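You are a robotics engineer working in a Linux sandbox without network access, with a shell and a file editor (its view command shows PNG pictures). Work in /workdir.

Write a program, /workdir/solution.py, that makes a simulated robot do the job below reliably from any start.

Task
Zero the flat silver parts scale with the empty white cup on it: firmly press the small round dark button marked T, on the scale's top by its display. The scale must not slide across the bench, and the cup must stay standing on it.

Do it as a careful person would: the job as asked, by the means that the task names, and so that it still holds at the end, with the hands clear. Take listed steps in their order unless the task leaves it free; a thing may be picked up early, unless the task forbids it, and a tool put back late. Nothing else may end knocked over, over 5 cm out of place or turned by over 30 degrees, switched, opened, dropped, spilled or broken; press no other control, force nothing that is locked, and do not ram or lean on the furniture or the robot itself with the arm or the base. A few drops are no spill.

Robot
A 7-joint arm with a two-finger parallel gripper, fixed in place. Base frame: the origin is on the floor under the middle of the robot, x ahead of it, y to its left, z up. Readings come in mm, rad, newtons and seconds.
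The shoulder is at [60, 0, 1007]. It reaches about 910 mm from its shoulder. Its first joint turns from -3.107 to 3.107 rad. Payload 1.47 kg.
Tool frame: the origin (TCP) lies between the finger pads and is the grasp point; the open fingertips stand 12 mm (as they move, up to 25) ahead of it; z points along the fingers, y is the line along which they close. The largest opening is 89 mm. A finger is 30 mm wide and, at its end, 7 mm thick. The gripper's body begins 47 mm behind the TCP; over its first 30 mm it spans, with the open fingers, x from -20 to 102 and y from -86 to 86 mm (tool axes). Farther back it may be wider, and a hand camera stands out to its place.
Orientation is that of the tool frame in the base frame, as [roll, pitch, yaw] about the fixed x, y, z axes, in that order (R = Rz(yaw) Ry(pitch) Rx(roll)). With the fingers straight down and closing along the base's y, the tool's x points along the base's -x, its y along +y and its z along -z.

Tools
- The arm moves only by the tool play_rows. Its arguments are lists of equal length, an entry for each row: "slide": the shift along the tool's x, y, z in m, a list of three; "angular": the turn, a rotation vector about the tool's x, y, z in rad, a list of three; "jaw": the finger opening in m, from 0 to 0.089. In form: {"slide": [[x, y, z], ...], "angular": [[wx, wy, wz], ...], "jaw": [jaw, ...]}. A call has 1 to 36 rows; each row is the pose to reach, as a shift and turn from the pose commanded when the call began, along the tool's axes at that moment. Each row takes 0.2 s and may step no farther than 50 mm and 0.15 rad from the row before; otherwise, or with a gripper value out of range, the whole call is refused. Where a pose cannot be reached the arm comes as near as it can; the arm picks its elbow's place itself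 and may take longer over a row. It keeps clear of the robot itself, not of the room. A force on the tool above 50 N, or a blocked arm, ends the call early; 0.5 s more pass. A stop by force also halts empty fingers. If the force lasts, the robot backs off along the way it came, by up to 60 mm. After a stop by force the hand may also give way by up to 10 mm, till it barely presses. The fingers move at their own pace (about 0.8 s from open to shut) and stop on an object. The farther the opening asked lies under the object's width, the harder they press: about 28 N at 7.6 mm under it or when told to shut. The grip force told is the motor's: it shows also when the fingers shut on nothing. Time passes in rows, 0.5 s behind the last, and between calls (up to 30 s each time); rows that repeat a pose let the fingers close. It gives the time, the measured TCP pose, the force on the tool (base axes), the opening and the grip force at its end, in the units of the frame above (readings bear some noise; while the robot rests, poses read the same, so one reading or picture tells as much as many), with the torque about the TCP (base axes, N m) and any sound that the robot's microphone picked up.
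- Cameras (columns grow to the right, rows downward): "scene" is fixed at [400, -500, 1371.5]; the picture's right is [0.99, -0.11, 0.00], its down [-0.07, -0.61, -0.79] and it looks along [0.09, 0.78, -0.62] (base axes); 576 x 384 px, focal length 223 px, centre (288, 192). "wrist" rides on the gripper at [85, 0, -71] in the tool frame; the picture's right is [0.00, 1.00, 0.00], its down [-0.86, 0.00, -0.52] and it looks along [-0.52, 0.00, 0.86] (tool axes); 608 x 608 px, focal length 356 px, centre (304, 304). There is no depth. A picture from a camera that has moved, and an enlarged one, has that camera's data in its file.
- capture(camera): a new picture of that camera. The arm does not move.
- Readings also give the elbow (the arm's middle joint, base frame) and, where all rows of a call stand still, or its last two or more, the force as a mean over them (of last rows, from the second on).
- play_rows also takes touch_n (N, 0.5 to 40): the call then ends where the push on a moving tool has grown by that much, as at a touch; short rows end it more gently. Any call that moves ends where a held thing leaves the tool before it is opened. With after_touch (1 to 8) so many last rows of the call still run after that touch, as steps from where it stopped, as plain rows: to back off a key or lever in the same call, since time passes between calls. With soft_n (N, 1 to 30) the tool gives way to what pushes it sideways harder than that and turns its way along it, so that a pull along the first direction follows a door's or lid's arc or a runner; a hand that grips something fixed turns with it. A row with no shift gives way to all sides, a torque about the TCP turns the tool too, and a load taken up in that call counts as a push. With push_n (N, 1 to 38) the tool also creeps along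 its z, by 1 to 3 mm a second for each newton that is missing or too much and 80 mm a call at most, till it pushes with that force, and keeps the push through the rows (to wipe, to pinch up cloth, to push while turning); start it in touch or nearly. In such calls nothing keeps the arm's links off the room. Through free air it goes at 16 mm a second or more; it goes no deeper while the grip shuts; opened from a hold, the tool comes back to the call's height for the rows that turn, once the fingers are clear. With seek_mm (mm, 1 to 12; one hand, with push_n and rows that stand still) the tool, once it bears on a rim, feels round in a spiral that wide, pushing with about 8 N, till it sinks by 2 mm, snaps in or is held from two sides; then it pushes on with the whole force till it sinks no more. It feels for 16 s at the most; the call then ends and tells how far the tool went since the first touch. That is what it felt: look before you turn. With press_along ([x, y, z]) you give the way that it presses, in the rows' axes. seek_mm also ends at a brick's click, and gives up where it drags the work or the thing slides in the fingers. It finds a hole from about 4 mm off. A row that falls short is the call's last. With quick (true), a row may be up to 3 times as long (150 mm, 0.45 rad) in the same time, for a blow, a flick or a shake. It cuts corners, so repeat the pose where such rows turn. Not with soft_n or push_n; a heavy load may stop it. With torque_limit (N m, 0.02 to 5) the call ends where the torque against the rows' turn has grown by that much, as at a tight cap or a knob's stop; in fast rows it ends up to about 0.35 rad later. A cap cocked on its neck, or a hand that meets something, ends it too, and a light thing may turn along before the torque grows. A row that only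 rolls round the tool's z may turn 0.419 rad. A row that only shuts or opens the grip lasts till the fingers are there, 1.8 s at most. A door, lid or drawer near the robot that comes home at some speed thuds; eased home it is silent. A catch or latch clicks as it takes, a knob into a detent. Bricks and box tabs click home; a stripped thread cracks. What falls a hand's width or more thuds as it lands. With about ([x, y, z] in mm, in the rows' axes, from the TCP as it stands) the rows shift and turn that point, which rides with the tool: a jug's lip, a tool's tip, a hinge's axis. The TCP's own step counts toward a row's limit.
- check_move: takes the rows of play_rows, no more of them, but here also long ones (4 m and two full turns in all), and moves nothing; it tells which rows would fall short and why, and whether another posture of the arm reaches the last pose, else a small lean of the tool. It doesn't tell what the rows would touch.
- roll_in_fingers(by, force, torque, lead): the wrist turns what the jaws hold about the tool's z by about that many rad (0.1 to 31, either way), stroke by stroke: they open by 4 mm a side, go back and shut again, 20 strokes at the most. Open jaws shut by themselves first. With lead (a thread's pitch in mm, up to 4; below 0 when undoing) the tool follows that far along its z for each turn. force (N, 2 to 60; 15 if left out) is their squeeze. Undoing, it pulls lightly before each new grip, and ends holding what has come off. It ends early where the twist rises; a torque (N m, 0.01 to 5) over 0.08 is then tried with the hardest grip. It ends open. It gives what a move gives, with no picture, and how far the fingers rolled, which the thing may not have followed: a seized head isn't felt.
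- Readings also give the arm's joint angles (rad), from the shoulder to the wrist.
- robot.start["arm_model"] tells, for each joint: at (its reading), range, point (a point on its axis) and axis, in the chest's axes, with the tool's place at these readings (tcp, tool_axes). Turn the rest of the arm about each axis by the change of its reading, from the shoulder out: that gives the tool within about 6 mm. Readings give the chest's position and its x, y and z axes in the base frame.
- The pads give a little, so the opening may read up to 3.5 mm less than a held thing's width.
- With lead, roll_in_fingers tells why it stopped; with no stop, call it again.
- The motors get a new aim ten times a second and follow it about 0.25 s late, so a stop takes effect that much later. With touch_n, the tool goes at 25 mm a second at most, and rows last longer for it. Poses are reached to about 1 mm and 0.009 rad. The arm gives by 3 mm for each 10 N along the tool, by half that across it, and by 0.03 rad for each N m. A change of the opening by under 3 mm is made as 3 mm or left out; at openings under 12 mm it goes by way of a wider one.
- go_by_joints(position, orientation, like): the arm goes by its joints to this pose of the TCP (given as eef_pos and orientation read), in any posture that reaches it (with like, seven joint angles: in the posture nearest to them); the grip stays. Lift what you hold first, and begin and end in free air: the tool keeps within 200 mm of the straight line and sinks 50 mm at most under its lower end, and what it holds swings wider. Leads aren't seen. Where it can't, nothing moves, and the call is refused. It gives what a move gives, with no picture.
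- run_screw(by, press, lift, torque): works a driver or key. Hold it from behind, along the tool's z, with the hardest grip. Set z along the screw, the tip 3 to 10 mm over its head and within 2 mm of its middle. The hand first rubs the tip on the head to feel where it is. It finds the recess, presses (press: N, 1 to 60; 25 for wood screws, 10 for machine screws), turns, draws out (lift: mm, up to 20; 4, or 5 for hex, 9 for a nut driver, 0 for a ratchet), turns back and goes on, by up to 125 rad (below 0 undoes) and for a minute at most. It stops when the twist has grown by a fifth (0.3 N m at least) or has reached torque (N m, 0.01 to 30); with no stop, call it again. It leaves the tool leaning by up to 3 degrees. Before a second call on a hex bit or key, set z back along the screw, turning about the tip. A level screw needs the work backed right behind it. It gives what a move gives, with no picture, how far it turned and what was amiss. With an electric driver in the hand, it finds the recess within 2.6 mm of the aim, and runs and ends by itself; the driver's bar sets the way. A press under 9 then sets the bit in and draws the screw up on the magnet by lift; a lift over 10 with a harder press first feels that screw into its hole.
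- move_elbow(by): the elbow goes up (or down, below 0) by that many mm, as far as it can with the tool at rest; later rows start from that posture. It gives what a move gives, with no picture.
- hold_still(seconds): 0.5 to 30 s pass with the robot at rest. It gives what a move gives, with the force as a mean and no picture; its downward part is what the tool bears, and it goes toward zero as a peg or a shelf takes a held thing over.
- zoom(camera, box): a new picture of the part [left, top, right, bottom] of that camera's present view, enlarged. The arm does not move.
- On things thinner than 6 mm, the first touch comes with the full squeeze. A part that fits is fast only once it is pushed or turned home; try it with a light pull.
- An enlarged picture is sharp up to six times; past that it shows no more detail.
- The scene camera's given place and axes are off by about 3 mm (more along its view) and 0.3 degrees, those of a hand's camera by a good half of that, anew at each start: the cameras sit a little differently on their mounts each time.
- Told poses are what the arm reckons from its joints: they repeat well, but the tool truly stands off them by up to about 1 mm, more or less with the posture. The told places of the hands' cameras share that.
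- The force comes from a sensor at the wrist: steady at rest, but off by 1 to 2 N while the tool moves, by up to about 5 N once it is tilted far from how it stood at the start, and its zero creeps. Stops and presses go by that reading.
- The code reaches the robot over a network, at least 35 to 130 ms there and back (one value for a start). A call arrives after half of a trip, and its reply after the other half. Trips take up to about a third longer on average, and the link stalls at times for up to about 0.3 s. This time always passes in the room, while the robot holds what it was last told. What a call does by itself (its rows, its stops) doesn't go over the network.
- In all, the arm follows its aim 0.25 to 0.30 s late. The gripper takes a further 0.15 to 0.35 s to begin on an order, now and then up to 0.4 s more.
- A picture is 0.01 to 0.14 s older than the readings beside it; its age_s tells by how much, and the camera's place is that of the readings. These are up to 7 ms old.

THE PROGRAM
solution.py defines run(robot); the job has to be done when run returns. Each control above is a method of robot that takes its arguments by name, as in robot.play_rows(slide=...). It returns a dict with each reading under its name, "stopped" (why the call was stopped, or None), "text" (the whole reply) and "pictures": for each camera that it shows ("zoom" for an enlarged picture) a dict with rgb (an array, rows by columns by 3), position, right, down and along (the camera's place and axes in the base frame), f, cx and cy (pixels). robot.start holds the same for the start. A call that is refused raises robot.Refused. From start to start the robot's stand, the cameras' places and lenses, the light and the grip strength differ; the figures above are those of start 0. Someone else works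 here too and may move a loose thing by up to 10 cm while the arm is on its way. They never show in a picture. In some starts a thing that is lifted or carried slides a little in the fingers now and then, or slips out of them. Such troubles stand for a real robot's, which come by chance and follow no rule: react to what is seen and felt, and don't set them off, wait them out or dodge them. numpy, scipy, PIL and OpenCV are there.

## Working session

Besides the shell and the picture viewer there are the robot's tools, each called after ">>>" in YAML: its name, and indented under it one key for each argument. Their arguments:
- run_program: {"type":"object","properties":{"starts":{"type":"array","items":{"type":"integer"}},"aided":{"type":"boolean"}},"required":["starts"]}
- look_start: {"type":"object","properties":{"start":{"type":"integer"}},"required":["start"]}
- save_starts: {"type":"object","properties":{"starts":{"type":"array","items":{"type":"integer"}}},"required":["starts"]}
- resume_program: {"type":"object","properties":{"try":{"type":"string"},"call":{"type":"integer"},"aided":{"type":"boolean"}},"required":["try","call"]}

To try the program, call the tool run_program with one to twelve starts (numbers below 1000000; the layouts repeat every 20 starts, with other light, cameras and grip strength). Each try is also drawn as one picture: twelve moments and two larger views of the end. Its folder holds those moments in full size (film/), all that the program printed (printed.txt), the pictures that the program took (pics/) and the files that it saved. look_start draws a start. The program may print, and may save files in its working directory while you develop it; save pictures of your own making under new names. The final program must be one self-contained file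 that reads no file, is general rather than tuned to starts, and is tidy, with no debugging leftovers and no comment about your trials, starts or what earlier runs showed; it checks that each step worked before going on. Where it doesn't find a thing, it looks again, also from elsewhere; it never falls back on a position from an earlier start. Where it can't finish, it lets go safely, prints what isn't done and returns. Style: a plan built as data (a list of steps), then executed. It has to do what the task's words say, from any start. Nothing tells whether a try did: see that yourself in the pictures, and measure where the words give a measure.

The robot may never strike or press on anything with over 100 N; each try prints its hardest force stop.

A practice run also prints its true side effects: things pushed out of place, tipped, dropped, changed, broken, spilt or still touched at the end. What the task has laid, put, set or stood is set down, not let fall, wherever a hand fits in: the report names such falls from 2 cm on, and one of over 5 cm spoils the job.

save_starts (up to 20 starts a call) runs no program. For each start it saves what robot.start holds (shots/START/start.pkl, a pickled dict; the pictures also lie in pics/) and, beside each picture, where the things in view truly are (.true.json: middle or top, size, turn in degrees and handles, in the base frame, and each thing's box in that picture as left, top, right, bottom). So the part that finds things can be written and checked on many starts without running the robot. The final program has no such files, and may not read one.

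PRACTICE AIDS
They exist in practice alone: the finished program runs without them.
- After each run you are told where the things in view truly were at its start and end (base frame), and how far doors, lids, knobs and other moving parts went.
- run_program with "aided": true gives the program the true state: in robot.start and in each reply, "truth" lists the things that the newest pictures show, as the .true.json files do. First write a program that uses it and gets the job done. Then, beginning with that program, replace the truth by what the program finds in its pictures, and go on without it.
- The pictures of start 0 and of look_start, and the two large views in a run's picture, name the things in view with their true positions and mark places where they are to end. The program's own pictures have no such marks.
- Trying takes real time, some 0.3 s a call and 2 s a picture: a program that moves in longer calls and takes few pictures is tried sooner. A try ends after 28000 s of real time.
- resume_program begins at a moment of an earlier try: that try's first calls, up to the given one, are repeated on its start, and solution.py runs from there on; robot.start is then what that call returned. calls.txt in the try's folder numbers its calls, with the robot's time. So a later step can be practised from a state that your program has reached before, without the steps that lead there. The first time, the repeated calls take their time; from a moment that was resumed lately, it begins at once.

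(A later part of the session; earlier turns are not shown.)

>>> run_program:
  starts: [0,1,2,3,4,5,6,7,8,9,10,11]
  aided: true

```text
start 0: the program ran to its end; ended at 27 s after 21 calls; force stops 0; side effects: none; picture: runs/005_start0/film.png
truly, at the start (base frame, mm): parts scale middle [100.0, 820.0, 809.0], turned 0.0 degrees
truly, at the end (base frame, mm): parts scale tare button middle [155.0, 734.0, 819.0], slid to -0.0 (shut 0.0, open 2.0); parts scale middle [100.0, 820.0, 809.0], turned 0.0 degrees; kit cup middle [100.0, 838.0, 855.0], turned 0.0 degrees
truly, parts that move: parts scale tare button slides from 0 (shut) to 2 (open) mm: -0 at the start, -0 to 2 on the way, -0 at the end; motor shaft turns from 0 (shut) to 360 (open) degrees: 0 at the start, 0 to 0 on the way, 0 at the end
move [ 130.1  542.  1087.5] {} 4.2 [129.7, 541.9, 1087.7] [3.14, -0.803, 1.443] [1.3, 0.7, 2.7] [1.199, -0.253, 0.246, 2.325, 0.173, 0.264, -0.129] None None
far [('parts scale tare button', [155.0, 734.0, 819.0], None), ('parts scale', [100.0, 820.0, 809.0], 0.0), ('kit cup', [100.0, 838.0, 855.0], 0.0)]
move [ 149.1  688.3 1005.8] {} 6.3 [149.8, 687.5, 1005.2] [3.141, -0.55, 1.444] [1.1, 0.7, 1.8] [1.237, 0.393, 0.236, 1.648, -0.157, 0.564, 0.098] None None
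near [('parts scale tare button', [155.0, 734.0, 819.0], None), ('parts scale', [100.0, 820.0, 809.0], 0.0), ('kit cup', [100.0, 838.0, 855.0], 0.0)]
move [155.6 738.4 949.1] {} 7.8 [155.4, 738.5, 949.0] [3.141, -0.398, 1.443] [1.0, 0.5, 1.3] [1.302, 0.721, 0.215, 1.216, -0.19, 0.822, 0.094] None None
hover [('parts scale tare button', [155.0, 734.0, 819.0], None), ('parts scale', [100.0, 820.0, 809.0], 0.0), ('kit cup', [100.0, 838.0, 855.0], 0.0)]
move [155.6 738.4 864.1] {} 9.6 [155.4, 738.6, 864.0] [3.141, -0.398, 1.443] [0.8, 0.5, 1.5] [1.304, 0.808, 0.195, 1.318, -0.218, 0.637, 0.12] None None
move [155.6 738.4 837.1] {'touch_n': 1.5} 12.9 [155.4, 738.7, 848.0] [3.141, -0.398, 1.443] [0.9, 1.0, 2.4] [1.306, 0.831, 0.19, 1.326, -0.225, 0.604, 0.126] click None
edge [-0.15269811  0.28620109 -1.12210703]
0 [-0.1 -0.2  2.3] [ 0.   0.1 -2.3] None
1 [-0.  -0.4  3.3] [-0.1  0.3 -3.1] None
2 [-0.1 -1.5  5. ] [-0.   0.2 -3.2] None
3 [ 0.1 -0.   5.6] [-0.   0.2 -3.2] None
4 [ 0.  -1.   7.6] [-0.1  0.2 -3.2] None
5 [-0.1 -1.8  8.8] [-0.   0.2 -3.3] None
6 [-0.2 -3.2 11. ] [-0.   0.3 -3.5] None
move [155.6 738.4 949.1] {} 23.1 [155.5, 737.5, 940.2] [3.142, -0.398, 1.443] [0.8, 0.5, 1.3] [1.295, 0.724, 0.222, 1.237, -0.201, 0.799, 0.101] None None
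hover2 [('parts scale tare button', [155.0, 734.0, 819.0], None), ('parts scale', [100.0, 820.0, 809.0], 0.0), ('kit cup', [100.0, 838.0, 855.0], 0.0)]
move [ 149.1  688.3 1005.8] {} 24.8 [149.3, 688.1, 1005.8] [3.14, -0.547, 1.442] [1.0, 0.8, 1.8] [1.222, 0.398, 0.257, 1.637, -0.175, 0.578, 0.11] None None
near2 [('parts scale tare button', [155.0, 734.0, 819.0], None), ('parts scale', [100.0, 820.0, 809.0], 0.0), ('kit cup', [100.0, 838.0, 855.0], 0.0)]
move [  70.2  559.9 1087.5] {} 26.9 [70.0, 559.9, 1087.6] [-3.138, -0.799, 1.11] [1.7, 0.2, 1.8] [1.374, -0.166, 0.239, 2.166, -0.688, 0.513, 1.012] None None
far2 [('parts scale tare button', [155.0, 734.0, 819.0], None), ('parts scale', [100.0, 820.0, 809.0], 0.0), ('kit cup', [100.0, 838.0, 855.0], 0.0)]

start 1: the program ran to its end; ended at 26 s after 20 calls; force stops 0; side effects: none; picture: runs/005_start1/film.png
truly, at the start (base frame, mm): parts scale tare button middle [105.0, 634.0, 819.0], slid to -0.0 (shut 0.0, open 2.0); parts scale middle [50.0, 720.0, 809.0], turned 0.0 degrees
truly, at the end (base frame, mm): parts scale tare button middle [105.0, 634.0, 819.0], slid to -0.0 (shut 0.0, open 2.0); parts scale middle [50.0, 720.0, 809.0], turned 0.0 degrees; kit cup middle [50.0, 738.0, 855.0], turned 0.0 degrees
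truly, parts that move: parts scale tare button slides from 0 (shut) to 2 (open) mm: -0 at the start, -0 to 2 on the way, -0 at the end; motor shaft turns from 0 (shut) to 360 (open) degrees: 0 at the start, 0 to 0 on the way, 0 at the end
move [  91.3  440.9 1087.5] {} 4.4 [91.4, 440.4, 1087.1] [3.138, -0.799, 1.506] [0.0, 0.4, 0.0] [1.653, -0.646, -0.159, 2.625, -0.239, 0.361, 0.169] None None
far [('parts scale tare button', [105.0, 634.0, 819.0], None), ('parts scale', [50.0, 720.0, 809.0], 0.0), ('kit cup', [50.0, 738.0, 855.0], 0.0)]
move [ 101.7  588.  1005.8] {} 6.6 [102.0, 588.8, 1006.5] [-3.138, -0.552, 1.498] [-0.1, 0.4, 0.0] [1.742, 0.049, -0.244, 2.094, 0.03, 0.449, -0.019] None None
near [('parts scale tare button', [105.0, 634.0, 819.0], None), ('parts scale', [50.0, 720.0, 809.0], 0.0), ('kit cup', [50.0, 738.0, 855.0], 0.0)]
move [105.3 638.4 949.1] {} 8.2 [105.0, 638.3, 949.3] [3.138, -0.4, 1.499] [0.0, 0.3, -0.1] [1.752, 0.34, -0.278, 1.815, 0.148, 0.602, -0.094] None None
hover [('parts scale tare button', [105.0, 634.0, 819.0], None), ('parts scale', [50.0, 720.0, 809.0], 0.0), ('kit cup', [50.0, 738.0, 855.0], 0.0)]
move [105.3 638.4 864.1] {} 9.9 [105.2, 638.1, 863.8] [-3.14, -0.401, 1.497] [-0.1, 0.2, -0.1] [1.696, 0.463, -0.206, 1.895, 0.208, 0.398, -0.143] None None
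move [105.3 638.4 837.1] {'touch_n': 1.5} 13.2 [105.3, 638.1, 848.4] [-3.14, -0.401, 1.497] [0.0, 0.4, 1.1] [1.684, 0.49, -0.19, 1.899, 0.216, 0.363, -0.15] click None
edge [-0.06018265 -0.24915097 -0.73530086]
0 [-0.  -0.1  2.4] [-0.1 -0.2 -2. ] None
1 [-0.1 -0.5  3.7] [-0.1 -0.2 -2.5] None
2 [-0.2 -1.7  5.7] [ 0.  -0.  -2.3] None
3 [-0.7 -1.5  7.7] [ 0.   0.1 -2.5] None
4 [ 0.  -1.   8.6] [ 0.1  0.  -2.5] None
5 [-0.1 -1.8 10. ] [ 0.1  0.  -2.5] None
move [105.3 638.4 949.1] {} 22.3 [105.2, 637.6, 941.9] [-3.14, -0.398, 1.497] [-0.1, 0.2, -0.4] [1.702, 0.342, -0.222, 1.826, 0.131, 0.586, -0.086] None None
hover2 [('parts scale tare button', [105.0, 634.0, 819.0], None), ('parts scale', [50.0, 720.0, 809.0], 0.0), ('kit cup', [50.0, 738.0, 855.0], 0.0)]
move [ 101.7  588.  1005.8] {} 24.1 [101.9, 588.6, 1006.0] [-3.14, -0.543, 1.504] [-0.1, 0.4, -0.2] [1.726, 0.052, -0.23, 2.087, 0.037, 0.461, -0.033] None None
near2 [('parts scale tare button', [105.0, 634.0, 819.0], None), ('parts scale', [50.0, 720.0, 809.0], 0.0), ('kit cup', [50.0, 738.0, 855.0], 0.0)]
move [  97.4  440.5 1087.5] {} 26.3 [97.3, 440.4, 1087.1] [3.14, -0.799, 1.532] [0.0, 0.5, -0.1] [1.663, -0.646, -0.187, 2.625, -0.188, 0.36, 0.084] None None
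far2 [('parts scale tare button', [105.0, 634.0, 819.0], None), ('parts scale', [50.0, 720.0, 809.0], 0.0), ('kit cup', [50.0, 738.0, 855.0], 0.0)]

start 2: the program ran to its end; ended at 28 s after 21 calls; force stops 0; side effects: none; picture: runs/005_start2/film.png
truly, at the start (base frame, mm): parts scale tare button middle [105.0, 734.0, 819.0], slid to -0.0 (shut 0.0, open 2.0); parts scale middle [50.0, 820.0, 809.0], turned 0.0 degrees
truly, at the end (base frame, mm): parts scale tare button middle [105.0, 734.0, 819.0], slid to -0.0 (shut 0.0, open 2.0); parts scale middle [50.0, 820.0, 809.0], turned 0.0 degrees; kit cup middle [50.0, 838.0, 855.0], turned 0.0 degrees
truly, parts that move: parts scale tare button slides from 0 (shut) to 2 (open) mm: -0 at the start, -0 to 2 on the way, -0 at the end; motor shaft turns from 0 (shut) to 360 (open) degrees: 0 at the start, 0 to 0 on the way, 0 at the end
move [  93.2  540.7 1087.5] {} 4.0 [93.2, 540.8, 1087.2] [3.138, -0.797, 1.511] [0.8, 1.2, -0.1] [0.951, -0.302, 0.555, 2.321, 0.436, 0.3, -0.325] None None
far [('parts scale tare button', [105.0, 734.0, 819.0], None), ('parts scale', [50.0, 820.0, 809.0], 0.0), ('kit cup', [50.0, 838.0, 855.0], 0.0)]
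move [ 102.2  688.  1005.8] {} 6.2 [102.0, 688.3, 1006.5] [-3.138, -0.553, 1.51] [0.6, 0.8, -0.1] [0.969, 0.443, 0.637, 1.653, -0.436, 0.599, 0.269] None None
near [('parts scale tare button', [105.0, 734.0, 819.0], None), ('parts scale', [50.0, 820.0, 809.0], 0.0), ('kit cup', [50.0, 838.0, 855.0], 0.0)]
move [105.3 738.4 949.1] {} 7.8 [105.0, 738.2, 949.5] [3.14, -0.401, 1.508] [0.2, 0.4, -0.1] [1.15, 0.757, 0.555, 1.244, -0.496, 0.853, 0.25] None None
hover [('parts scale tare button', [105.0, 734.0, 819.0], None), ('parts scale', [50.0, 820.0, 809.0], 0.0), ('kit cup', [50.0, 838.0, 855.0], 0.0)]
move [105.3 738.4 864.1] {} 9.7 [105.3, 737.5, 863.2] [-3.141, -0.401, 1.508] [0.2, 0.5, 0.1] [1.162, 0.843, 0.496, 1.34, -0.553, 0.672, 0.302] None None
move [105.3 738.4 837.1] {'touch_n': 1.5} 13.1 [105.6, 738.1, 848.2] [-3.141, -0.401, 1.508] [0.1, 0.3, 1.1] [1.169, 0.866, 0.482, 1.344, -0.564, 0.644, 0.309] click None
edge [ 0.31183177 -0.25435815 -0.9353252 ]
0 [-0.1 -0.6  2.1] [ 0.4 -0.1 -2.1] None
1 [-0.1 -0.6  3.3] [ 0.4 -0.1 -2.4] None
2 [-0.1 -1.7  5. ] [ 0.4 -0.1 -2.5] None
3 [-0.1 -2.4  6.2] [ 0.4 -0.1 -2.5] None
4 [ 0.5 -1.4  7.2] [ 0.3 -0.  -2.6] None
5 [-0.  -2.3  8.5] [ 0.3 -0.  -2.7] None
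6 [ 0.  -1.2 10. ] [ 0.3 -0.  -2.7] None
move [105.3 738.4 949.1] {} 23.7 [104.9, 738.3, 940.6] [3.138, -0.389, 1.517] [0.2, 0.5, -0.3] [1.162, 0.77, 0.539, 1.237, -0.485, 0.855, 0.236] None None
hover2 [('parts scale tare button', [105.0, 734.0, 819.0], None), ('parts scale', [50.0, 820.0, 809.0], 0.0), ('kit cup', [50.0, 838.0, 855.0], 0.0)]
move [ 102.2  688.  1005.8] {} 25.5 [102.4, 687.3, 1005.3] [-3.136, -0.548, 1.503] [0.2, 0.9, -0.2] [0.984, 0.438, 0.618, 1.655, -0.422, 0.599, 0.269] None None
near2 [('parts scale tare button', [105.0, 734.0, 819.0], None), ('parts scale', [50.0, 820.0, 809.0], 0.0), ('kit cup', [50.0, 838.0, 855.0], 0.0)]
move [ 156.8  547.4 1087.5] {} 27.8 [156.9, 548.3, 1088.5] [3.141, -0.799, 1.845] [0.7, 1.5, -0.6] [0.36, -0.264, 0.862, 2.133, 1.028, 0.709, -1.227] None None
far2 [('parts scale tare button', [105.0, 734.0, 819.0], None), ('parts scale', [50.0, 820.0, 809.0], 0.0), ('kit cup', [50.0, 838.0, 855.0], 0.0)]

start 3: the program ran to its end; ended at 27 s after 20 calls; force stops 0; side effects: none; picture: runs/005_start3/film.png
truly, at the start (base frame, mm): parts scale middle [100.0, 770.0, 809.0], turned 0.0 degrees
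truly, at the end (base frame, mm): parts scale tare button middle [155.0, 684.0, 819.0], slid to -0.0 (shut 0.0, open 2.0); parts scale middle [100.0, 770.0, 809.0], turned 0.0 degrees; kit cup middle [100.0, 788.0, 855.0], turned 0.0 degrees
truly, parts that move: parts scale tare button slides from 0 (shut) to 2 (open) mm: -0 at the start, -0 to 2 on the way, -0 at the end; motor shaft turns from 0 (shut) to 360 (open) degrees: 0 at the start, 0 to 0 on the way, 0 at the end
move [ 128.4  492.2 1087.5] {} 4.2 [128.0, 492.1, 1086.7] [3.14, -0.799, 1.435] [-0.9, -0.8, 0.1] [0.778, -0.513, 0.634, 2.433, 0.738, 0.4, -0.541] None None
far [('parts scale tare button', [155.0, 684.0, 819.0], None), ('parts scale', [100.0, 770.0, 809.0], 0.0), ('kit cup', [100.0, 788.0, 855.0], 0.0)]
move [ 148.7  638.4 1005.8] {} 6.5 [149.3, 638.5, 1007.0] [-3.136, -0.552, 1.428] [-0.5, -0.6, 0.1] [0.616, 0.339, 0.892, 1.855, -0.478, 0.55, 0.319] None None
near [('parts scale tare button', [155.0, 684.0, 819.0], None), ('parts scale', [100.0, 770.0, 809.0], 0.0), ('kit cup', [100.0, 788.0, 855.0], 0.0)]
move [155.6 688.4 949.1] {} 8.1 [155.6, 688.1, 948.5] [3.136, -0.398, 1.438] [-0.5, -0.7, 0.1] [0.866, 0.642, 0.747, 1.51, -0.606, 0.791, 0.34] None None
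hover [('parts scale tare button', [155.0, 684.0, 819.0], None), ('parts scale', [100.0, 770.0, 809.0], 0.0), ('kit cup', [100.0, 788.0, 855.0], 0.0)]
move [155.6 688.4 864.1] {} 9.8 [155.4, 688.1, 863.5] [-3.138, -0.398, 1.426] [-0.2, -0.6, 0.3] [0.911, 0.74, 0.649, 1.587, -0.696, 0.616, 0.424] None None
move [155.6 688.4 837.1] {'touch_n': 1.5} 13.5 [155.5, 688.8, 846.7] [3.137, -0.399, 1.438] [-0.1, -0.6, 1.1] [0.929, 0.764, 0.623, 1.588, -0.723, 0.585, 0.436] click None
edge [ 0.02489817  0.40398292 -2.42630996]
0 [ 0.1 -0.3  1.9] [ 0.   0.5 -3.5] None
1 [-0.  -0.6  3.4] [ 0.   0.5 -3.9] None
2 [-0.  -1.6  5. ] [ 0.   0.5 -4. ] None
3 [ 0.1 -0.5  6.9] [ 0.1  0.6 -4.1] None
4 [ 0.  -1.3  8.2] [-0.   0.6 -4.1] None
5 [-0.  -2.9 10.8] [-0.   0.6 -4.2] None
move [155.6 688.4 949.1] {} 22.8 [155.9, 687.4, 941.7] [-3.138, -0.399, 1.435] [-0.1, -1.1, -0.3] [0.874, 0.641, 0.724, 1.527, -0.586, 0.763, 0.333] None None
hover2 [('parts scale tare button', [155.0, 684.0, 819.0], None), ('parts scale', [100.0, 770.0, 809.0], 0.0), ('kit cup', [100.0, 788.0, 855.0], 0.0)]
move [ 148.7  638.4 1005.8] {} 24.6 [148.4, 638.4, 1005.9] [-3.14, -0.55, 1.43] [-0.5, -0.9, -0.1] [0.651, 0.328, 0.855, 1.857, -0.459, 0.546, 0.311] None None
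near2 [('parts scale tare button', [155.0, 684.0, 819.0], None), ('parts scale', [100.0, 770.0, 809.0], 0.0), ('kit cup', [100.0, 788.0, 855.0], 0.0)]
move [ 136.7  491.3 1087.5] {} 26.8 [136.2, 491.3, 1087.6] [3.138, -0.801, 1.473] [-0.3, -1.1, -0.6] [0.735, -0.517, 0.642, 2.419, 0.831, 0.438, -0.672] None None
far2 [('parts scale tare button', [155.0, 684.0, 819.0], None), ('parts scale', [100.0, 770.0, 809.0], 0.0), ('kit cup', [100.0, 788.0, 855.0], 0.0)]

start 4: the program ran to its end; ended at 25 s after 20 calls; force stops 0; side effects: none; picture: runs/005_start4/film.png
truly, at the start (base frame, mm): parts scale tare button middle [155.0, 734.0, 819.0], slid to -0.0 (shut 0.0, open 2.0); parts scale middle [100.0, 820.0, 809.0], turned 0.0 degrees
truly, at the end (base frame, mm): parts scale tare button middle [155.0, 734.0, 819.0], slid to -0.0 (shut 0.0, open 2.0); parts scale middle [100.0, 820.0, 809.0], turned 0.0 degrees; kit cup middle [100.0, 838.0, 855.0], turned 0.0 degrees
truly, parts that move: parts scale tare button slides from 0 (shut) to 2 (open) mm: -0 at the start, -0 to 2 on the way, -0 at the end; motor shaft turns from 0 (shut) to 360 (open) degrees: 0 at the start, 0 to 0 on the way, 0 at the end
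move [ 130.1  542.  1087.5] {} 4.2 [129.4, 542.1, 1087.5] [3.141, -0.803, 1.445] [0.4, -0.2, 0.4] [1.082, -0.262, 0.363, 2.321, 0.279, 0.271, -0.213] None None
far [('parts scale tare button', [155.0, 734.0, 819.0], None), ('parts scale', [100.0, 820.0, 809.0], 0.0), ('kit cup', [100.0, 838.0, 855.0], 0.0)]
move [ 149.1  688.3 1005.8] {} 6.3 [150.8, 687.7, 1004.8] [-3.136, -0.546, 1.435] [0.1, -0.2, 0.1] [1.117, 0.412, 0.377, 1.637, -0.251, 0.581, 0.161] None None
near [('parts scale tare button', [155.0, 734.0, 819.0], None), ('parts scale', [100.0, 820.0, 809.0], 0.0), ('kit cup', [100.0, 838.0, 855.0], 0.0)]
move [155.6 738.4 949.1] {} 7.7 [154.8, 738.2, 949.7] [3.141, -0.401, 1.445] [0.4, 0.1, 0.1] [1.223, 0.733, 0.339, 1.218, -0.3, 0.831, 0.148] None None
hover [('parts scale tare button', [155.0, 734.0, 819.0], None), ('parts scale', [100.0, 820.0, 809.0], 0.0), ('kit cup', [100.0, 838.0, 855.0], 0.0)]
move [155.6 738.4 864.1] {} 9.4 [156.2, 738.7, 864.0] [3.14, -0.401, 1.445] [0.2, -0.2, -0.4] [1.227, 0.82, 0.304, 1.316, -0.339, 0.646, 0.182] None None
move [155.6 738.4 837.1] {'touch_n': 1.5} 12.8 [155.8, 738.1, 847.6] [3.14, -0.401, 1.445] [0.7, 0.3, 1.6] [1.23, 0.841, 0.295, 1.328, -0.347, 0.613, 0.188] click None
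edge [ 0.29072555 -0.23422256 -1.53530086]
0 [ 0.5 -0.2  2.8] [ 0.5 -0.3 -2.6] None
1 [ 0.4 -0.7  4.1] [ 0.5 -0.3 -2.7] None
2 [ 0.3 -1.5  5.2] [ 0.5 -0.3 -2.7] None
3 [ 0.2 -2.9  7.4] [ 0.5 -0.3 -2.8] None
4 [ 0.6 -1.   7.8] [ 0.5 -0.3 -2.9] None
5 [-0.2 -2.   9.8] [ 0.5 -0.2 -3. ] None
move [155.6 738.4 949.1] {} 21.5 [155.9, 737.9, 941.6] [-3.142, -0.394, 1.434] [0.3, -0.1, 0.1] [1.225, 0.742, 0.333, 1.222, -0.302, 0.824, 0.157] None None
hover2 [('parts scale tare button', [155.0, 734.0, 819.0], None), ('parts scale', [100.0, 820.0, 809.0], 0.0), ('kit cup', [100.0, 838.0, 855.0], 0.0)]
move [ 149.1  688.3 1005.8] {} 23.2 [148.5, 688.2, 1005.5] [3.136, -0.55, 1.444] [0.5, -0.1, 0.3] [1.119, 0.412, 0.38, 1.639, -0.267, 0.579, 0.169] None None
near2 [('parts scale tare button', [155.0, 734.0, 819.0], None), ('parts scale', [100.0, 820.0, 809.0], 0.0), ('kit cup', [100.0, 838.0, 855.0], 0.0)]
move [ 112.2  545.2 1087.5] {} 25.3 [113.1, 545.8, 1087.6] [3.138, -0.796, 1.352] [0.3, -0.3, 0.9] [1.066, -0.258, 0.403, 2.309, -0.028, 0.281, 0.173] None None
far2 [('parts scale tare button', [155.0, 734.0, 819.0], None), ('parts scale', [100.0, 820.0, 809.0], 0.0), ('kit cup', [100.0, 838.0, 855.0], 0.0)]

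start 5: the program ran to its end; ended at 24 s after 19 calls; force stops 0; side effects: none; picture: runs/005_start5/film.png
truly, at the start (base frame, mm): parts scale tare button middle [105.0, 634.0, 819.0], slid to -0.0 (shut 0.0, open 2.0); parts scale middle [50.0, 720.0, 809.0], turned 0.0 degrees; kit cup middle [50.0, 738.0, 855.0], turned 0.0 degrees
truly, at the end (base frame, mm): parts scale tare button middle [105.0, 634.0, 819.0], slid to -0.0 (shut 0.0, open 2.0); parts scale middle [50.0, 720.0, 809.0], turned 0.0 degrees; kit cup middle [50.0, 738.0, 855.0], turned 0.0 degrees
truly, parts that move: parts scale tare button slides from 0 (shut) to 2 (open) mm: -0 at the start, -0 to 2 on the way, -0 at the end; motor shaft turns from 0 (shut) to 360 (open) degrees: 0 at the start, 0 to 0 on the way, 0 at the end
move [  91.3  440.9 1087.5] {} 4.0 [91.9, 441.2, 1087.4] [3.14, -0.803, 1.505] [-0.4, 0.1, -0.5] [1.04, -0.695, 0.445, 2.592, 0.67, 0.445, -0.492] None None
far [('parts scale tare button', [105.0, 634.0, 819.0], None), ('parts scale', [50.0, 720.0, 809.0], 0.0), ('kit cup', [50.0, 738.0, 855.0], 0.0)]
move [ 101.7  588.  1005.8] {} 6.1 [101.7, 587.5, 1005.2] [3.138, -0.548, 1.499] [-0.1, 0.1, -0.3] [0.635, 0.07, 0.874, 2.1, -0.126, 0.452, 0.093] None None
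near [('parts scale tare button', [105.0, 634.0, 819.0], None), ('parts scale', [50.0, 720.0, 809.0], 0.0), ('kit cup', [50.0, 738.0, 855.0], 0.0)]
move [105.3 638.4 949.1] {} 7.6 [105.3, 638.3, 949.7] [-3.138, -0.401, 1.495] [0.0, 0.1, -0.2] [0.845, 0.428, 0.74, 1.798, -0.463, 0.653, 0.302] None None
hover [('parts scale tare button', [105.0, 634.0, 819.0], None), ('parts scale', [50.0, 720.0, 809.0], 0.0), ('kit cup', [50.0, 738.0, 855.0], 0.0)]
move [105.3 638.4 864.1] {} 9.3 [105.4, 637.8, 863.8] [-3.138, -0.399, 1.503] [-0.2, 0.0, -0.2] [0.93, 0.548, 0.614, 1.866, -0.609, 0.476, 0.407] None None
move [105.3 638.4 837.1] {'touch_n': 1.5} 12.5 [105.3, 638.6, 848.0] [-3.138, -0.399, 1.503] [-0.2, 0.2, 1.1] [0.953, 0.576, 0.585, 1.864, -0.639, 0.447, 0.429] click None
edge [-0.08618478  0.19586383 -1.12640122]
0 [ 0.  -0.   2.4] [-0.2  0.1 -2.1] None
1 [ 0.1 -0.6  4.1] [-0.2  0.1 -2.4] None
2 [ 0.1 -1.5  5.7] [-0.2  0.1 -2.4] None
3 [-0.  -1.   7.9] [-0.2  0.1 -2.5] None
4 [-0.  -1.7  9.3] [-0.2  0.1 -2.6] None
move [105.3 638.4 949.1] {} 20.1 [104.8, 637.3, 942.9] [3.136, -0.394, 1.498] [-0.5, 0.1, 0.0] [0.867, 0.429, 0.716, 1.805, -0.468, 0.648, 0.311] None None
hover2 [('parts scale tare button', [105.0, 634.0, 819.0], None), ('parts scale', [50.0, 720.0, 809.0], 0.0), ('kit cup', [50.0, 738.0, 855.0], 0.0)]
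move [ 101.7  588.  1005.8] {} 21.6 [102.0, 588.5, 1005.5] [3.141, -0.546, 1.501] [-0.4, 0.1, -0.3] [0.613, 0.079, 0.897, 2.093, -0.127, 0.456, 0.087] None None
near2 [('parts scale tare button', [105.0, 634.0, 819.0], None), ('parts scale', [50.0, 720.0, 809.0], 0.0), ('kit cup', [50.0, 738.0, 855.0], 0.0)]
move [  67.2  444.1 1087.5] {} 23.7 [66.8, 443.9, 1086.6] [-3.142, -0.805, 1.372] [-0.5, 0.1, -0.6] [0.942, -0.752, 0.625, 2.587, 0.602, 0.44, -0.216] None None
far2 [('parts scale tare button', [105.0, 634.0, 819.0], None), ('parts scale', [50.0, 720.0, 809.0], 0.0), ('kit cup', [50.0, 738.0, 855.0], 0.0)]

start 6: the program ran to its end; ended at 25 s after 20 calls; force stops 0; side effects: none; picture: runs/005_start6/film.png
truly, at the start (base frame, mm): parts scale tare button middle [105.0, 734.0, 819.0], slid to -0.0 (shut 0.0, open 2.0); parts scale middle [50.0, 820.0, 809.0], turned 0.0 degrees
truly, at the end (base frame, mm): parts scale tare button middle [105.0, 734.0, 819.0], slid to -0.0 (shut 0.0, open 2.0); parts scale middle [50.0, 820.0, 809.0], turned 0.0 degrees; kit cup middle [50.0, 838.0, 855.0], turned 0.0 degrees
truly, parts that move: parts scale tare button slides from 0 (shut) to 2 (open) mm: -0 at the start, -0 to 2 on the way, -0 at the end; motor shaft turns from 0 (shut) to 360 (open) degrees: 0 at the start, 0 to 0 on the way, 0 at the end
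move [  93.2  540.7 1087.5] {} 4.0 [92.9, 540.8, 1087.8] [-3.142, -0.796, 1.508] [-0.4, 0.6, -0.3] [0.812, -0.33, 0.688, 2.307, 0.553, 0.33, -0.405] None None
far [('parts scale tare button', [105.0, 734.0, 819.0], None), ('parts scale', [50.0, 820.0, 809.0], 0.0), ('kit cup', [50.0, 838.0, 855.0], 0.0)]
move [ 102.2  688.  1005.8] {} 6.0 [102.5, 688.6, 1005.9] [-3.14, -0.551, 1.51] [-0.4, 0.1, 0.0] [0.862, 0.49, 0.778, 1.639, -0.562, 0.634, 0.346] None None
near [('parts scale tare button', [105.0, 734.0, 819.0], None), ('parts scale', [50.0, 820.0, 809.0], 0.0), ('kit cup', [50.0, 838.0, 855.0], 0.0)]
move [105.3 738.4 949.1] {} 7.4 [104.7, 738.0, 949.6] [-3.142, -0.4, 1.513] [-0.6, 0.2, -0.2] [1.082, 0.796, 0.679, 1.232, -0.606, 0.888, 0.293] None None
hover [('parts scale tare button', [105.0, 734.0, 819.0], None), ('parts scale', [50.0, 820.0, 809.0], 0.0), ('kit cup', [50.0, 838.0, 855.0], 0.0)]
move [105.3 738.4 864.1] {} 9.1 [105.7, 739.0, 863.7] [-3.142, -0.399, 1.511] [-0.3, 0.2, -0.2] [1.096, 0.883, 0.607, 1.319, -0.668, 0.714, 0.347] None None
move [105.3 738.4 837.1] {'touch_n': 1.5} 12.3 [105.4, 738.5, 848.6] [-3.141, -0.4, 1.505] [0.0, 0.1, 1.2] [1.105, 0.899, 0.588, 1.33, -0.681, 0.684, 0.37] click None
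edge [ 0.09692029  0.11845369 -0.53094728]
0 [ 0.3 -0.2  2.5] [ 0.   0.2 -1.6] click
1 [ 0.2 -0.2  3.7] [ 0.2  0.1 -2.4] None
2 [ 0.2 -1.3  5.5] [ 0.2  0.1 -2.4] None
3 [ 0.2 -2.   6.7] [ 0.2  0.1 -2.5] None
4 [ 0.1 -0.5  8.2] [ 0.2  0.2 -2.6] None
5 [ 0.1 -1.2  9.4] [ 0.2  0.2 -2.7] None
move [105.3 738.4 949.1] {} 20.9 [105.5, 738.0, 941.5] [3.142, -0.398, 1.513] [-0.5, 0.4, -0.2] [1.093, 0.794, 0.651, 1.244, -0.588, 0.867, 0.286] None None
hover2 [('parts scale tare button', [105.0, 734.0, 819.0], None), ('parts scale', [50.0, 820.0, 809.0], 0.0), ('kit cup', [50.0, 838.0, 855.0], 0.0)]
move [ 102.2  688.  1005.8] {} 22.5 [102.1, 687.7, 1006.2] [3.138, -0.544, 1.513] [-0.4, 0.4, -0.4] [0.892, 0.478, 0.744, 1.637, -0.531, 0.637, 0.326] None None
near2 [('parts scale tare button', [105.0, 734.0, 819.0], None), ('parts scale', [50.0, 820.0, 809.0], 0.0), ('kit cup', [50.0, 838.0, 855.0], 0.0)]
move [  66.9  544.2 1087.5] {} 24.5 [66.9, 544.3, 1087.4] [-3.134, -0.806, 1.367] [-0.2, 0.3, -0.2] [0.808, -0.34, 0.747, 2.321, 0.188, 0.284, 0.093] None None
far2 [('parts scale tare button', [105.0, 734.0, 819.0], None), ('parts scale', [50.0, 820.0, 809.0], 0.0), ('kit cup', [50.0, 838.0, 855.0], 0.0)]

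start 7: the program ran to its end; ended at 25 s after 20 calls; force stops 0; side effects: none; picture: runs/005_start7/film.png
truly, at the start (base frame, mm): parts scale tare button middle [155.0, 684.0, 819.0], slid to -0.0 (shut 0.0, open 2.0); parts scale middle [100.0, 770.0, 809.0], turned 0.0 degrees
truly, at the end (base frame, mm): parts scale tare button middle [155.0, 684.0, 819.0], slid to -0.0 (shut 0.0, open 2.0); parts scale middle [100.0, 770.0, 809.0], turned 0.0 degrees; kit cup middle [100.0, 788.0, 855.0], turned 0.0 degrees
truly, parts that move: parts scale tare button slides from 0 (shut) to 2 (open) mm: -0 at the start, -0 to 2 on the way, -0 at the end; motor shaft turns from 0 (shut) to 360 (open) degrees: 0 at the start, 0 to 0 on the way, 0 at the end
move [ 128.4  492.2 1087.5] {} 4.2 [127.8, 491.8, 1087.5] [-3.14, -0.806, 1.433] [-0.2, 0.0, -0.3] [1.002, -0.461, 0.435, 2.459, 0.513, 0.326, -0.379] None None
far [('parts scale tare button', [155.0, 684.0, 819.0], None), ('parts scale', [100.0, 770.0, 809.0], 0.0), ('kit cup', [100.0, 788.0, 855.0], 0.0)]
move [ 148.7  638.4 1005.8] {} 6.2 [149.4, 638.1, 1005.5] [3.141, -0.544, 1.431] [0.3, -0.3, 0.1] [0.829, 0.278, 0.649, 1.861, -0.314, 0.527, 0.211] None None
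near [('parts scale tare button', [155.0, 684.0, 819.0], None), ('parts scale', [100.0, 770.0, 809.0], 0.0), ('kit cup', [100.0, 788.0, 855.0], 0.0)]
move [155.6 688.4 949.1] {} 7.7 [155.8, 688.3, 948.3] [3.138, -0.4, 1.431] [-0.1, -0.1, 0.0] [0.997, 0.583, 0.559, 1.525, -0.443, 0.738, 0.262] None None
hover [('parts scale tare button', [155.0, 684.0, 819.0], None), ('parts scale', [100.0, 770.0, 809.0], 0.0), ('kit cup', [100.0, 788.0, 855.0], 0.0)]
move [155.6 688.4 864.1] {} 9.4 [155.4, 688.3, 865.0] [-3.136, -0.4, 1.436] [0.1, 0.0, 0.2] [1.026, 0.686, 0.49, 1.602, -0.518, 0.56, 0.312] None None
move [155.6 688.4 837.1] {'touch_n': 1.5} 12.8 [154.9, 689.2, 847.8] [3.142, -0.4, 1.433] [-0.2, -0.2, 1.4] [1.047, 0.712, 0.464, 1.602, -0.539, 0.532, 0.337] click None
edge [-0.71305126  0.85099352 -1.33094934]
0 [-0.  -0.4  2.2] [-0.8 -0.1 -2. ] None
1 [ 0.  -0.4  3.3] [-0.8 -0.  -2.4] None
2 [-0.1 -1.7  5.3] [-0.8 -0.  -2.5] None
3 [-0.1 -2.4  6.7] [-0.8 -0.  -2.6] None
4 [-0.2 -0.3  8.1] [-0.8 -0.  -2.7] None
5 [-0.2 -1.   9.3] [-0.8 -0.  -2.8] None
move [155.6 688.4 949.1] {} 21.5 [155.6, 687.3, 941.5] [-3.141, -0.4, 1.433] [-0.1, 0.0, -0.1] [1.0, 0.585, 0.55, 1.539, -0.436, 0.721, 0.257] None None
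hover2 [('parts scale tare button', [155.0, 684.0, 819.0], None), ('parts scale', [100.0, 770.0, 809.0], 0.0), ('kit cup', [100.0, 788.0, 855.0], 0.0)]
move [ 148.7  638.4 1005.8] {} 23.1 [148.7, 638.2, 1005.6] [3.138, -0.543, 1.435] [0.1, 0.2, -0.2] [0.838, 0.278, 0.642, 1.859, -0.318, 0.532, 0.213] None None
near2 [('parts scale tare button', [155.0, 684.0, 819.0], None), ('parts scale', [100.0, 770.0, 809.0], 0.0), ('kit cup', [100.0, 788.0, 855.0], 0.0)]
move [  64.7  512.7 1087.5] {} 25.2 [65.1, 513.0, 1087.6] [-3.133, -0.803, 1.077] [-0.1, -0.1, -0.1] [0.878, -0.433, 0.705, 2.342, -0.262, 0.442, 0.756] None None
far2 [('parts scale tare button', [155.0, 684.0, 819.0], None), ('parts scale', [100.0, 770.0, 809.0], 0.0), ('kit cup', [100.0, 788.0, 855.0], 0.0)]

start 8: the program ran to its end; ended at 26 s after 20 calls; force stops 0; side effects: none; picture: runs/005_start8/film.png
truly, at the start (base frame, mm): parts scale tare button middle [155.0, 734.0, 819.0], slid to -0.0 (shut 0.0, open 2.0); parts scale middle [100.0, 820.0, 809.0], turned 0.0 degrees
truly, at the end (base frame, mm): parts scale tare button middle [155.0, 734.0, 819.0], slid to -0.0 (shut 0.0, open 2.0); parts scale middle [100.0, 820.0, 809.0], turned 0.0 degrees; kit cup middle [100.0, 838.0, 855.0], turned 0.0 degrees
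truly, parts that move: parts scale tare button slides from 0 (shut) to 2 (open) mm: -0 at the start, -0 to 2 on the way, -0 at the end; motor shaft turns from 0 (shut) to 360 (open) degrees: 0 at the start, 0 to 0 on the way, 0 at the end
move [ 130.1  542.  1087.5] {} 4.2 [129.9, 542.3, 1088.2] [-3.141, -0.801, 1.442] [0.3, 0.1, -0.4] [0.75, -0.311, 0.684, 2.299, 0.527, 0.316, -0.386] None None
far [('parts scale tare button', [155.0, 734.0, 819.0], None), ('parts scale', [100.0, 820.0, 809.0], 0.0), ('kit cup', [100.0, 838.0, 855.0], 0.0)]
move [ 149.1  688.3 1005.8] {} 6.3 [149.3, 687.9, 1005.5] [-3.14, -0.55, 1.443] [0.1, 0.3, -0.4] [0.817, 0.501, 0.759, 1.62, -0.553, 0.637, 0.335] None None
near [('parts scale tare button', [155.0, 734.0, 819.0], None), ('parts scale', [100.0, 820.0, 809.0], 0.0), ('kit cup', [100.0, 838.0, 855.0], 0.0)]
move [155.6 738.4 949.1] {} 7.8 [155.6, 738.7, 949.5] [3.138, -0.4, 1.441] [0.1, 0.3, -0.1] [1.038, 0.812, 0.658, 1.194, -0.597, 0.901, 0.286] None None
hover [('parts scale tare button', [155.0, 734.0, 819.0], None), ('parts scale', [100.0, 820.0, 809.0], 0.0), ('kit cup', [100.0, 838.0, 855.0], 0.0)]
move [155.6 738.4 864.1] {} 9.6 [155.6, 738.1, 863.7] [3.138, -0.4, 1.441] [0.1, 0.4, -0.7] [1.047, 0.892, 0.59, 1.295, -0.656, 0.721, 0.344] None None
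move [155.6 738.4 837.1] {'touch_n': 1.5} 12.8 [155.1, 738.2, 848.6] [-3.135, -0.4, 1.438] [0.0, 0.2, 0.8] [1.049, 0.913, 0.581, 1.3, -0.661, 0.693, 0.347] click None
edge [-0.63969106 -0.13240056 -0.5304668 ]
0 [-0.2 -0.2  2.3] [-0.8 -0.  -1.7] None
1 [-0.1 -0.4  3.4] [-0.5  0.1 -2.1] None
2 [-0.2 -1.5  5. ] [-0.5  0.1 -2.2] None
3 [-0.2 -2.2  6.3] [-0.5  0.1 -2.2] None
4 [-0.1 -0.8  8. ] [-0.5  0.1 -2.4] None
5 [-0.1 -1.3  9.1] [-0.5  0.1 -2.4] None
move [155.6 738.4 949.1] {} 21.9 [154.8, 737.3, 941.3] [3.138, -0.396, 1.442] [0.1, 0.0, -0.4] [1.049, 0.808, 0.632, 1.211, -0.579, 0.881, 0.283] None None
hover2 [('parts scale tare button', [155.0, 734.0, 819.0], None), ('parts scale', [100.0, 820.0, 809.0], 0.0), ('kit cup', [100.0, 838.0, 855.0], 0.0)]
move [ 149.1  688.3 1005.8] {} 23.6 [149.4, 688.7, 1005.9] [-3.14, -0.548, 1.445] [0.0, 0.0, -0.4] [0.843, 0.492, 0.724, 1.616, -0.524, 0.634, 0.314] None None
near2 [('parts scale tare button', [155.0, 734.0, 819.0], None), ('parts scale', [100.0, 820.0, 809.0], 0.0), ('kit cup', [100.0, 838.0, 855.0], 0.0)]
move [ 178.6  541.8 1087.5] {} 26.0 [179.2, 541.9, 1088.0] [3.141, -0.799, 1.693] [0.0, 0.2, -0.3] [-0.752, 0.398, 2.124, 2.253, -0.113, 0.349, -0.328] None None
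far2 [('parts scale tare button', [155.0, 734.0, 819.0], None), ('parts scale', [100.0, 820.0, 809.0], 0.0), ('kit cup', [100.0, 838.0, 855.0], 0.0)]

start 9: the program ran to its end; ended at 26 s after 19 calls; force stops 0; side effects: none; picture: runs/005_start9/film.png
truly, at the start (base frame, mm): parts scale tare button middle [105.0, 634.0, 819.0], slid to -0.0 (shut 0.0, open 2.0); parts scale middle [50.0, 720.0, 809.0], turned 0.0 degrees
truly, at the end (base frame, mm): parts scale tare button middle [105.0, 634.0, 819.0], slid to -0.0 (shut 0.0, open 2.0); parts scale middle [50.0, 720.0, 809.0], turned 0.0 degrees; kit cup middle [50.0, 738.0, 855.0], turned 0.0 degrees
truly, parts that move: parts scale tare button slides from 0 (shut) to 2 (open) mm: -0 at the start, -0 to 2 on the way, -0 at the end; motor shaft turns from 0 (shut) to 360 (open) degrees: 0 at the start, 0 to 0 on the way, 0 at the end
move [  91.3  440.9 1087.5] {} 4.0 [91.7, 441.2, 1087.6] [3.138, -0.803, 1.504] [0.1, -0.1, 0.2] [0.775, -0.792, 0.646, 2.555, 0.951, 0.586, -0.686] None None
far [('parts scale tare button', [105.0, 634.0, 819.0], None), ('parts scale', [50.0, 720.0, 809.0], 0.0), ('kit cup', [50.0, 738.0, 855.0], 0.0)]
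move [ 101.7  588.  1005.8] {} 6.3 [101.4, 587.6, 1005.4] [-3.14, -0.549, 1.497] [0.1, -0.1, 0.4] [-0.326, -0.208, 1.789, 2.084, 0.414, 0.485, -0.288] None None
near [('parts scale tare button', [105.0, 634.0, 819.0], None), ('parts scale', [50.0, 720.0, 809.0], 0.0), ('kit cup', [50.0, 738.0, 855.0], 0.0)]
move [105.3 638.4 949.1] {} 8.5 [105.4, 638.9, 948.7] [3.14, -0.4, 1.503] [0.0, -0.3, 0.2] [-0.977, -0.436, 2.388, 1.794, 0.475, 0.66, -0.309] None None
hover [('parts scale tare button', [105.0, 634.0, 819.0], None), ('parts scale', [50.0, 720.0, 809.0], 0.0), ('kit cup', [50.0, 738.0, 855.0], 0.0)]
move [105.3 638.4 864.1] {} 10.2 [105.1, 637.5, 864.5] [3.14, -0.4, 1.503] [-0.1, -0.1, 0.3] [-1.075, -0.545, 2.531, 1.866, 0.611, 0.476, -0.414] None None
move [105.3 638.4 837.1] {'touch_n': 1.5} 13.6 [105.1, 638.1, 848.4] [-3.136, -0.403, 1.494] [0.2, 0.1, 1.4] [-1.096, -0.574, 2.559, 1.869, 0.654, 0.443, -0.442] click None
edge [-0.36543513 -0.1846469  -0.74365241]
0 [ 0.1 -0.3  2.1] [-0.2 -0.  -1.7] None
1 [-0.  -0.7  3.6] [-0.1  0.  -2.2] None
2 [-0.3 -1.8  5.6] [-0.1  0.  -2.2] None
3 [-0.2 -1.6  7.7] [-0.3 -0.1 -2.5] None
4 [-0.2 -2.1  9.2] [-0.3 -0.1 -2.6] None
move [105.3 638.4 949.1] {} 21.6 [105.6, 638.3, 943.2] [-3.14, -0.391, 1.501] [0.1, -0.1, 0.3] [-1.011, -0.435, 2.426, 1.796, 0.463, 0.654, -0.304] None None
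hover2 [('parts scale tare button', [105.0, 634.0, 819.0], None), ('parts scale', [50.0, 720.0, 809.0], 0.0), ('kit cup', [50.0, 738.0, 855.0], 0.0)]
move [ 101.7  588.  1005.8] {} 23.4 [101.3, 588.0, 1005.9] [3.138, -0.548, 1.501] [-0.1, -0.2, 0.2] [-0.723, -0.079, 2.213, 2.094, 0.126, 0.456, -0.089] None None
near2 [('parts scale tare button', [105.0, 634.0, 819.0], None), ('parts scale', [50.0, 720.0, 809.0], 0.0), ('kit cup', [50.0, 738.0, 855.0], 0.0)]
move [  51.7  447.9 1087.5] {} 25.5 [52.3, 447.9, 1087.3] [3.138, -0.805, 1.299] [-0.2, -0.3, 0.8] [-1.049, 0.628, 2.772, 2.513, -0.939, 0.641, 1.023] None None
far2 [('parts scale tare button', [105.0, 634.0, 819.0], None), ('parts scale', [50.0, 720.0, 809.0], 0.0), ('kit cup', [50.0, 738.0, 855.0], 0.0)]

start 10: the program ran to its end; ended at 27 s after 20 calls; force stops 0; side effects: none; picture: runs/005_start10/film.png
truly, at the start (base frame, mm): parts scale tare button middle [105.0, 734.0, 819.0], slid to -0.0 (shut 0.0, open 2.0); parts scale middle [50.0, 820.0, 809.0], turned 0.0 degrees
truly, at the end (base frame, mm): parts scale tare button middle [105.0, 734.0, 819.0], slid to -0.0 (shut 0.0, open 2.0); parts scale middle [50.0, 820.0, 809.0], turned 0.0 degrees; kit cup middle [50.0, 838.0, 855.0], turned 0.0 degrees
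truly, parts that move: parts scale tare button slides from 0 (shut) to 2 (open) mm: -0 at the start, -0 to 2 on the way, -0 at the end; motor shaft turns from 0 (shut) to 360 (open) degrees: 0 at the start, 0 to 0 on the way, 0 at the end
move [  93.2  540.7 1087.5] {} 4.4 [92.4, 540.6, 1087.5] [-3.135, -0.799, 1.506] [-0.2, 0.0, 0.0] [-0.527, 0.511, 2.122, 2.264, -0.972, 0.482, 0.693] None None
far [('parts scale tare button', [105.0, 734.0, 819.0], None), ('parts scale', [50.0, 820.0, 809.0], 0.0), ('kit cup', [50.0, 838.0, 855.0], 0.0)]
move [ 102.2  688.  1005.8] {} 6.6 [103.0, 688.4, 1005.5] [3.138, -0.553, 1.508] [-0.1, -0.1, 0.0] [0.698, 0.606, 1.026, 1.62, -0.808, 0.719, 0.48] None None
near [('parts scale tare button', [105.0, 734.0, 819.0], None), ('parts scale', [50.0, 820.0, 809.0], 0.0), ('kit cup', [50.0, 838.0, 855.0], 0.0)]
move [105.3 738.4 949.1] {} 8.2 [105.6, 738.1, 948.9] [3.137, -0.396, 1.517] [-0.1, 0.1, 0.0] [0.979, 0.881, 0.892, 1.208, -0.812, 0.969, 0.368] None None
hover [('parts scale tare button', [105.0, 734.0, 819.0], None), ('parts scale', [50.0, 820.0, 809.0], 0.0), ('kit cup', [50.0, 838.0, 855.0], 0.0)]
move [105.3 738.4 864.1] {} 10.0 [104.5, 738.2, 863.9] [-3.138, -0.4, 1.508] [-0.1, -0.1, -0.1] [0.969, 0.976, 0.841, 1.304, -0.916, 0.808, 0.456] None None
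move [105.3 738.4 837.1] {'touch_n': 1.5} 13.4 [105.2, 738.5, 848.4] [-3.138, -0.4, 1.508] [0.1, -0.2, 1.3] [0.976, 0.995, 0.822, 1.306, -0.927, 0.78, 0.464] click None
edge [-0.16239416  0.12206112 -0.73080734]
0 [ 0.2 -0.   2.3] [-0.1  0.2 -1.8] None
1 [ 0.2 -0.2  3.7] [-0.1  0.3 -2.3] None
2 [ 0.3 -1.1  5.3] [-0.1  0.1 -2.5] None
3 [ 0.4 -2.5  7.5] [-0.1  0.1 -2.6] None
4 [ 0.1 -0.4  8. ] [-0.1  0.1 -2.7] None
5 [ 0.1 -1.6 10.1] [-0.1  0.1 -2.8] None
move [105.3 738.4 949.1] {} 22.6 [105.2, 737.8, 942.2] [3.141, -0.396, 1.508] [0.0, -0.1, 0.0] [0.979, 0.883, 0.883, 1.222, -0.812, 0.949, 0.382] None None
hover2 [('parts scale tare button', [105.0, 734.0, 819.0], None), ('parts scale', [50.0, 820.0, 809.0], 0.0), ('kit cup', [50.0, 838.0, 855.0], 0.0)]
move [ 102.2  688.  1005.8] {} 24.4 [102.0, 688.1, 1005.6] [3.142, -0.55, 1.511] [-0.2, 0.0, 0.0] [0.693, 0.613, 1.037, 1.616, -0.806, 0.724, 0.473] None None
near2 [('parts scale tare button', [105.0, 734.0, 819.0], None), ('parts scale', [50.0, 820.0, 809.0], 0.0), ('kit cup', [50.0, 838.0, 855.0], 0.0)]
move [ 162.   549.  1087.5] {} 26.6 [161.7, 548.7, 1086.7] [3.136, -0.8, 1.876] [-0.2, 0.1, 0.0] [-0.368, 0.757, 1.869, 2.161, -0.672, 0.534, -0.103] None None
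far2 [('parts scale tare button', [105.0, 734.0, 819.0], None), ('parts scale', [50.0, 820.0, 809.0], 0.0), ('kit cup', [50.0, 838.0, 855.0], 0.0)]

start 11: the program ran to its end; ended at 26 s after 20 calls; force stops 0; side effects: none; picture: runs/005_start11/film.png
truly, at the start (base frame, mm): parts scale tare button middle [155.0, 684.0, 819.0], slid to -0.0 (shut 0.0, open 2.0); parts scale middle [100.0, 770.0, 809.0], turned 0.0 degrees
truly, at the end (base frame, mm): parts scale tare button middle [155.0, 684.0, 819.0], slid to -0.0 (shut 0.0, open 2.0); parts scale middle [100.0, 770.0, 809.0], turned 0.0 degrees; kit cup middle [100.0, 788.0, 855.0], turned 0.0 degrees
truly, parts that move: parts scale tare button slides from 0 (shut) to 2 (open) mm: -0 at the start, -0 to 2 on the way, -0 at the end; motor shaft turns from 0 (shut) to 360 (open) degrees: 0 at the start, 0 to 0 on the way, 0 at the end
move [ 128.4  492.2 1087.5] {} 4.2 [128.1, 492.2, 1087.3] [3.14, -0.803, 1.431] [1.0, -1.8, 1.0] [0.944, -0.469, 0.489, 2.452, 0.564, 0.34, -0.412] None None
far [('parts scale tare button', [155.0, 684.0, 819.0], None), ('parts scale', [100.0, 770.0, 809.0], 0.0), ('kit cup', [100.0, 788.0, 855.0], 0.0)]
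move [ 148.7  638.4 1005.8] {} 6.3 [148.6, 638.7, 1005.8] [-3.14, -0.545, 1.434] [0.8, -1.4, 0.5] [0.764, 0.295, 0.723, 1.857, -0.358, 0.536, 0.237] None None
near [('parts scale tare button', [155.0, 684.0, 819.0], None), ('parts scale', [100.0, 770.0, 809.0], 0.0), ('kit cup', [100.0, 788.0, 855.0], 0.0)]
move [155.6 688.4 949.1] {} 7.8 [155.9, 688.0, 948.4] [-3.138, -0.401, 1.433] [0.7, -1.3, 0.1] [0.949, 0.597, 0.62, 1.527, -0.483, 0.745, 0.278] None None
hover [('parts scale tare button', [155.0, 684.0, 819.0], None), ('parts scale', [100.0, 770.0, 809.0], 0.0), ('kit cup', [100.0, 788.0, 855.0], 0.0)]
move [155.6 688.4 864.1] {} 9.4 [155.6, 688.1, 864.6] [3.14, -0.398, 1.435] [0.7, -1.2, 0.3] [0.997, 0.698, 0.532, 1.597, -0.576, 0.578, 0.353] None None
move [155.6 688.4 837.1] {'touch_n': 1.5} 13.0 [155.7, 688.3, 846.6] [3.14, -0.398, 1.435] [0.9, -1.0, 2.1] [1.011, 0.724, 0.51, 1.602, -0.595, 0.545, 0.367] click None
edge [ 0.13598537 -0.11252246 -2.52208266]
0 [ 0.1 -0.2  2.4] [ 0.1 -0.2 -3.6] None
1 [ 0.1 -0.6  3.8] [ 0.1 -0.2 -4. ] None
2 [ 0.1 -1.6  5.4] [ 0.1 -0.2 -4. ] None
3 [ 0.  -2.9  7.4] [ 0.1 -0.2 -4.1] None
4 [-0.2 -2.2  8.5] [ 0.2 -0.2 -4.1] None
5 [ 0.3 -0.7  9.9] [ 0.2  0.1 -4. ] None
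move [155.6 688.4 949.1] {} 22.2 [155.1, 687.5, 941.7] [-3.142, -0.393, 1.424] [0.9, -1.3, 0.5] [0.97, 0.602, 0.597, 1.525, -0.48, 0.745, 0.288] None None
hover2 [('parts scale tare button', [155.0, 684.0, 819.0], None), ('parts scale', [100.0, 770.0, 809.0], 0.0), ('kit cup', [100.0, 788.0, 855.0], 0.0)]
move [ 148.7  638.4 1005.8] {} 23.9 [149.3, 638.1, 1005.5] [3.14, -0.552, 1.438] [1.0, -1.3, 0.7] [0.773, 0.286, 0.709, 1.866, -0.349, 0.522, 0.229] None None
near2 [('parts scale tare button', [155.0, 684.0, 819.0], None), ('parts scale', [100.0, 770.0, 809.0], 0.0), ('kit cup', [100.0, 788.0, 855.0], 0.0)]
move [ 183.9  492.6 1087.5] {} 26.0 [183.9, 493.1, 1087.6] [-3.136, -0.796, 1.718] [0.6, -1.9, 0.6] [0.609, -0.401, 0.55, 2.3, 1.011, 0.689, -1.173] None None
far2 [('parts scale tare button', [155.0, 684.0, 819.0], None), ('parts scale', [100.0, 770.0, 809.0], 0.0), ('kit cup', [100.0, 788.0, 855.0], 0.0)]
```

```bash
cd /workdir; ls runs/005_start0; python3 - <<'EOF'
import pickle,glob,numpy as np
from PIL import Image
W=Image.new('RGB',(300*6,230*6))
for i in range(12):
    L=pickle.load(open(f'runs/005_start{i}/log.pkl','rb'))
    for j,(k,box) in enumerate(((0,(104,20,504,327)),(2,(104,150,404,380)),(4,(104,150,404,380)))):
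        im=Image.fromarray(L[k]['pic']['rgb']).crop(box).resize((300,230))
        W.paste(im,(300*((i%2)*3+j),230*(i//2)))
W.save('my/m.png')
EOF
```

```text
calls.txt
film
film.png
log.pkl
pics
printed.txt
solution.py
```

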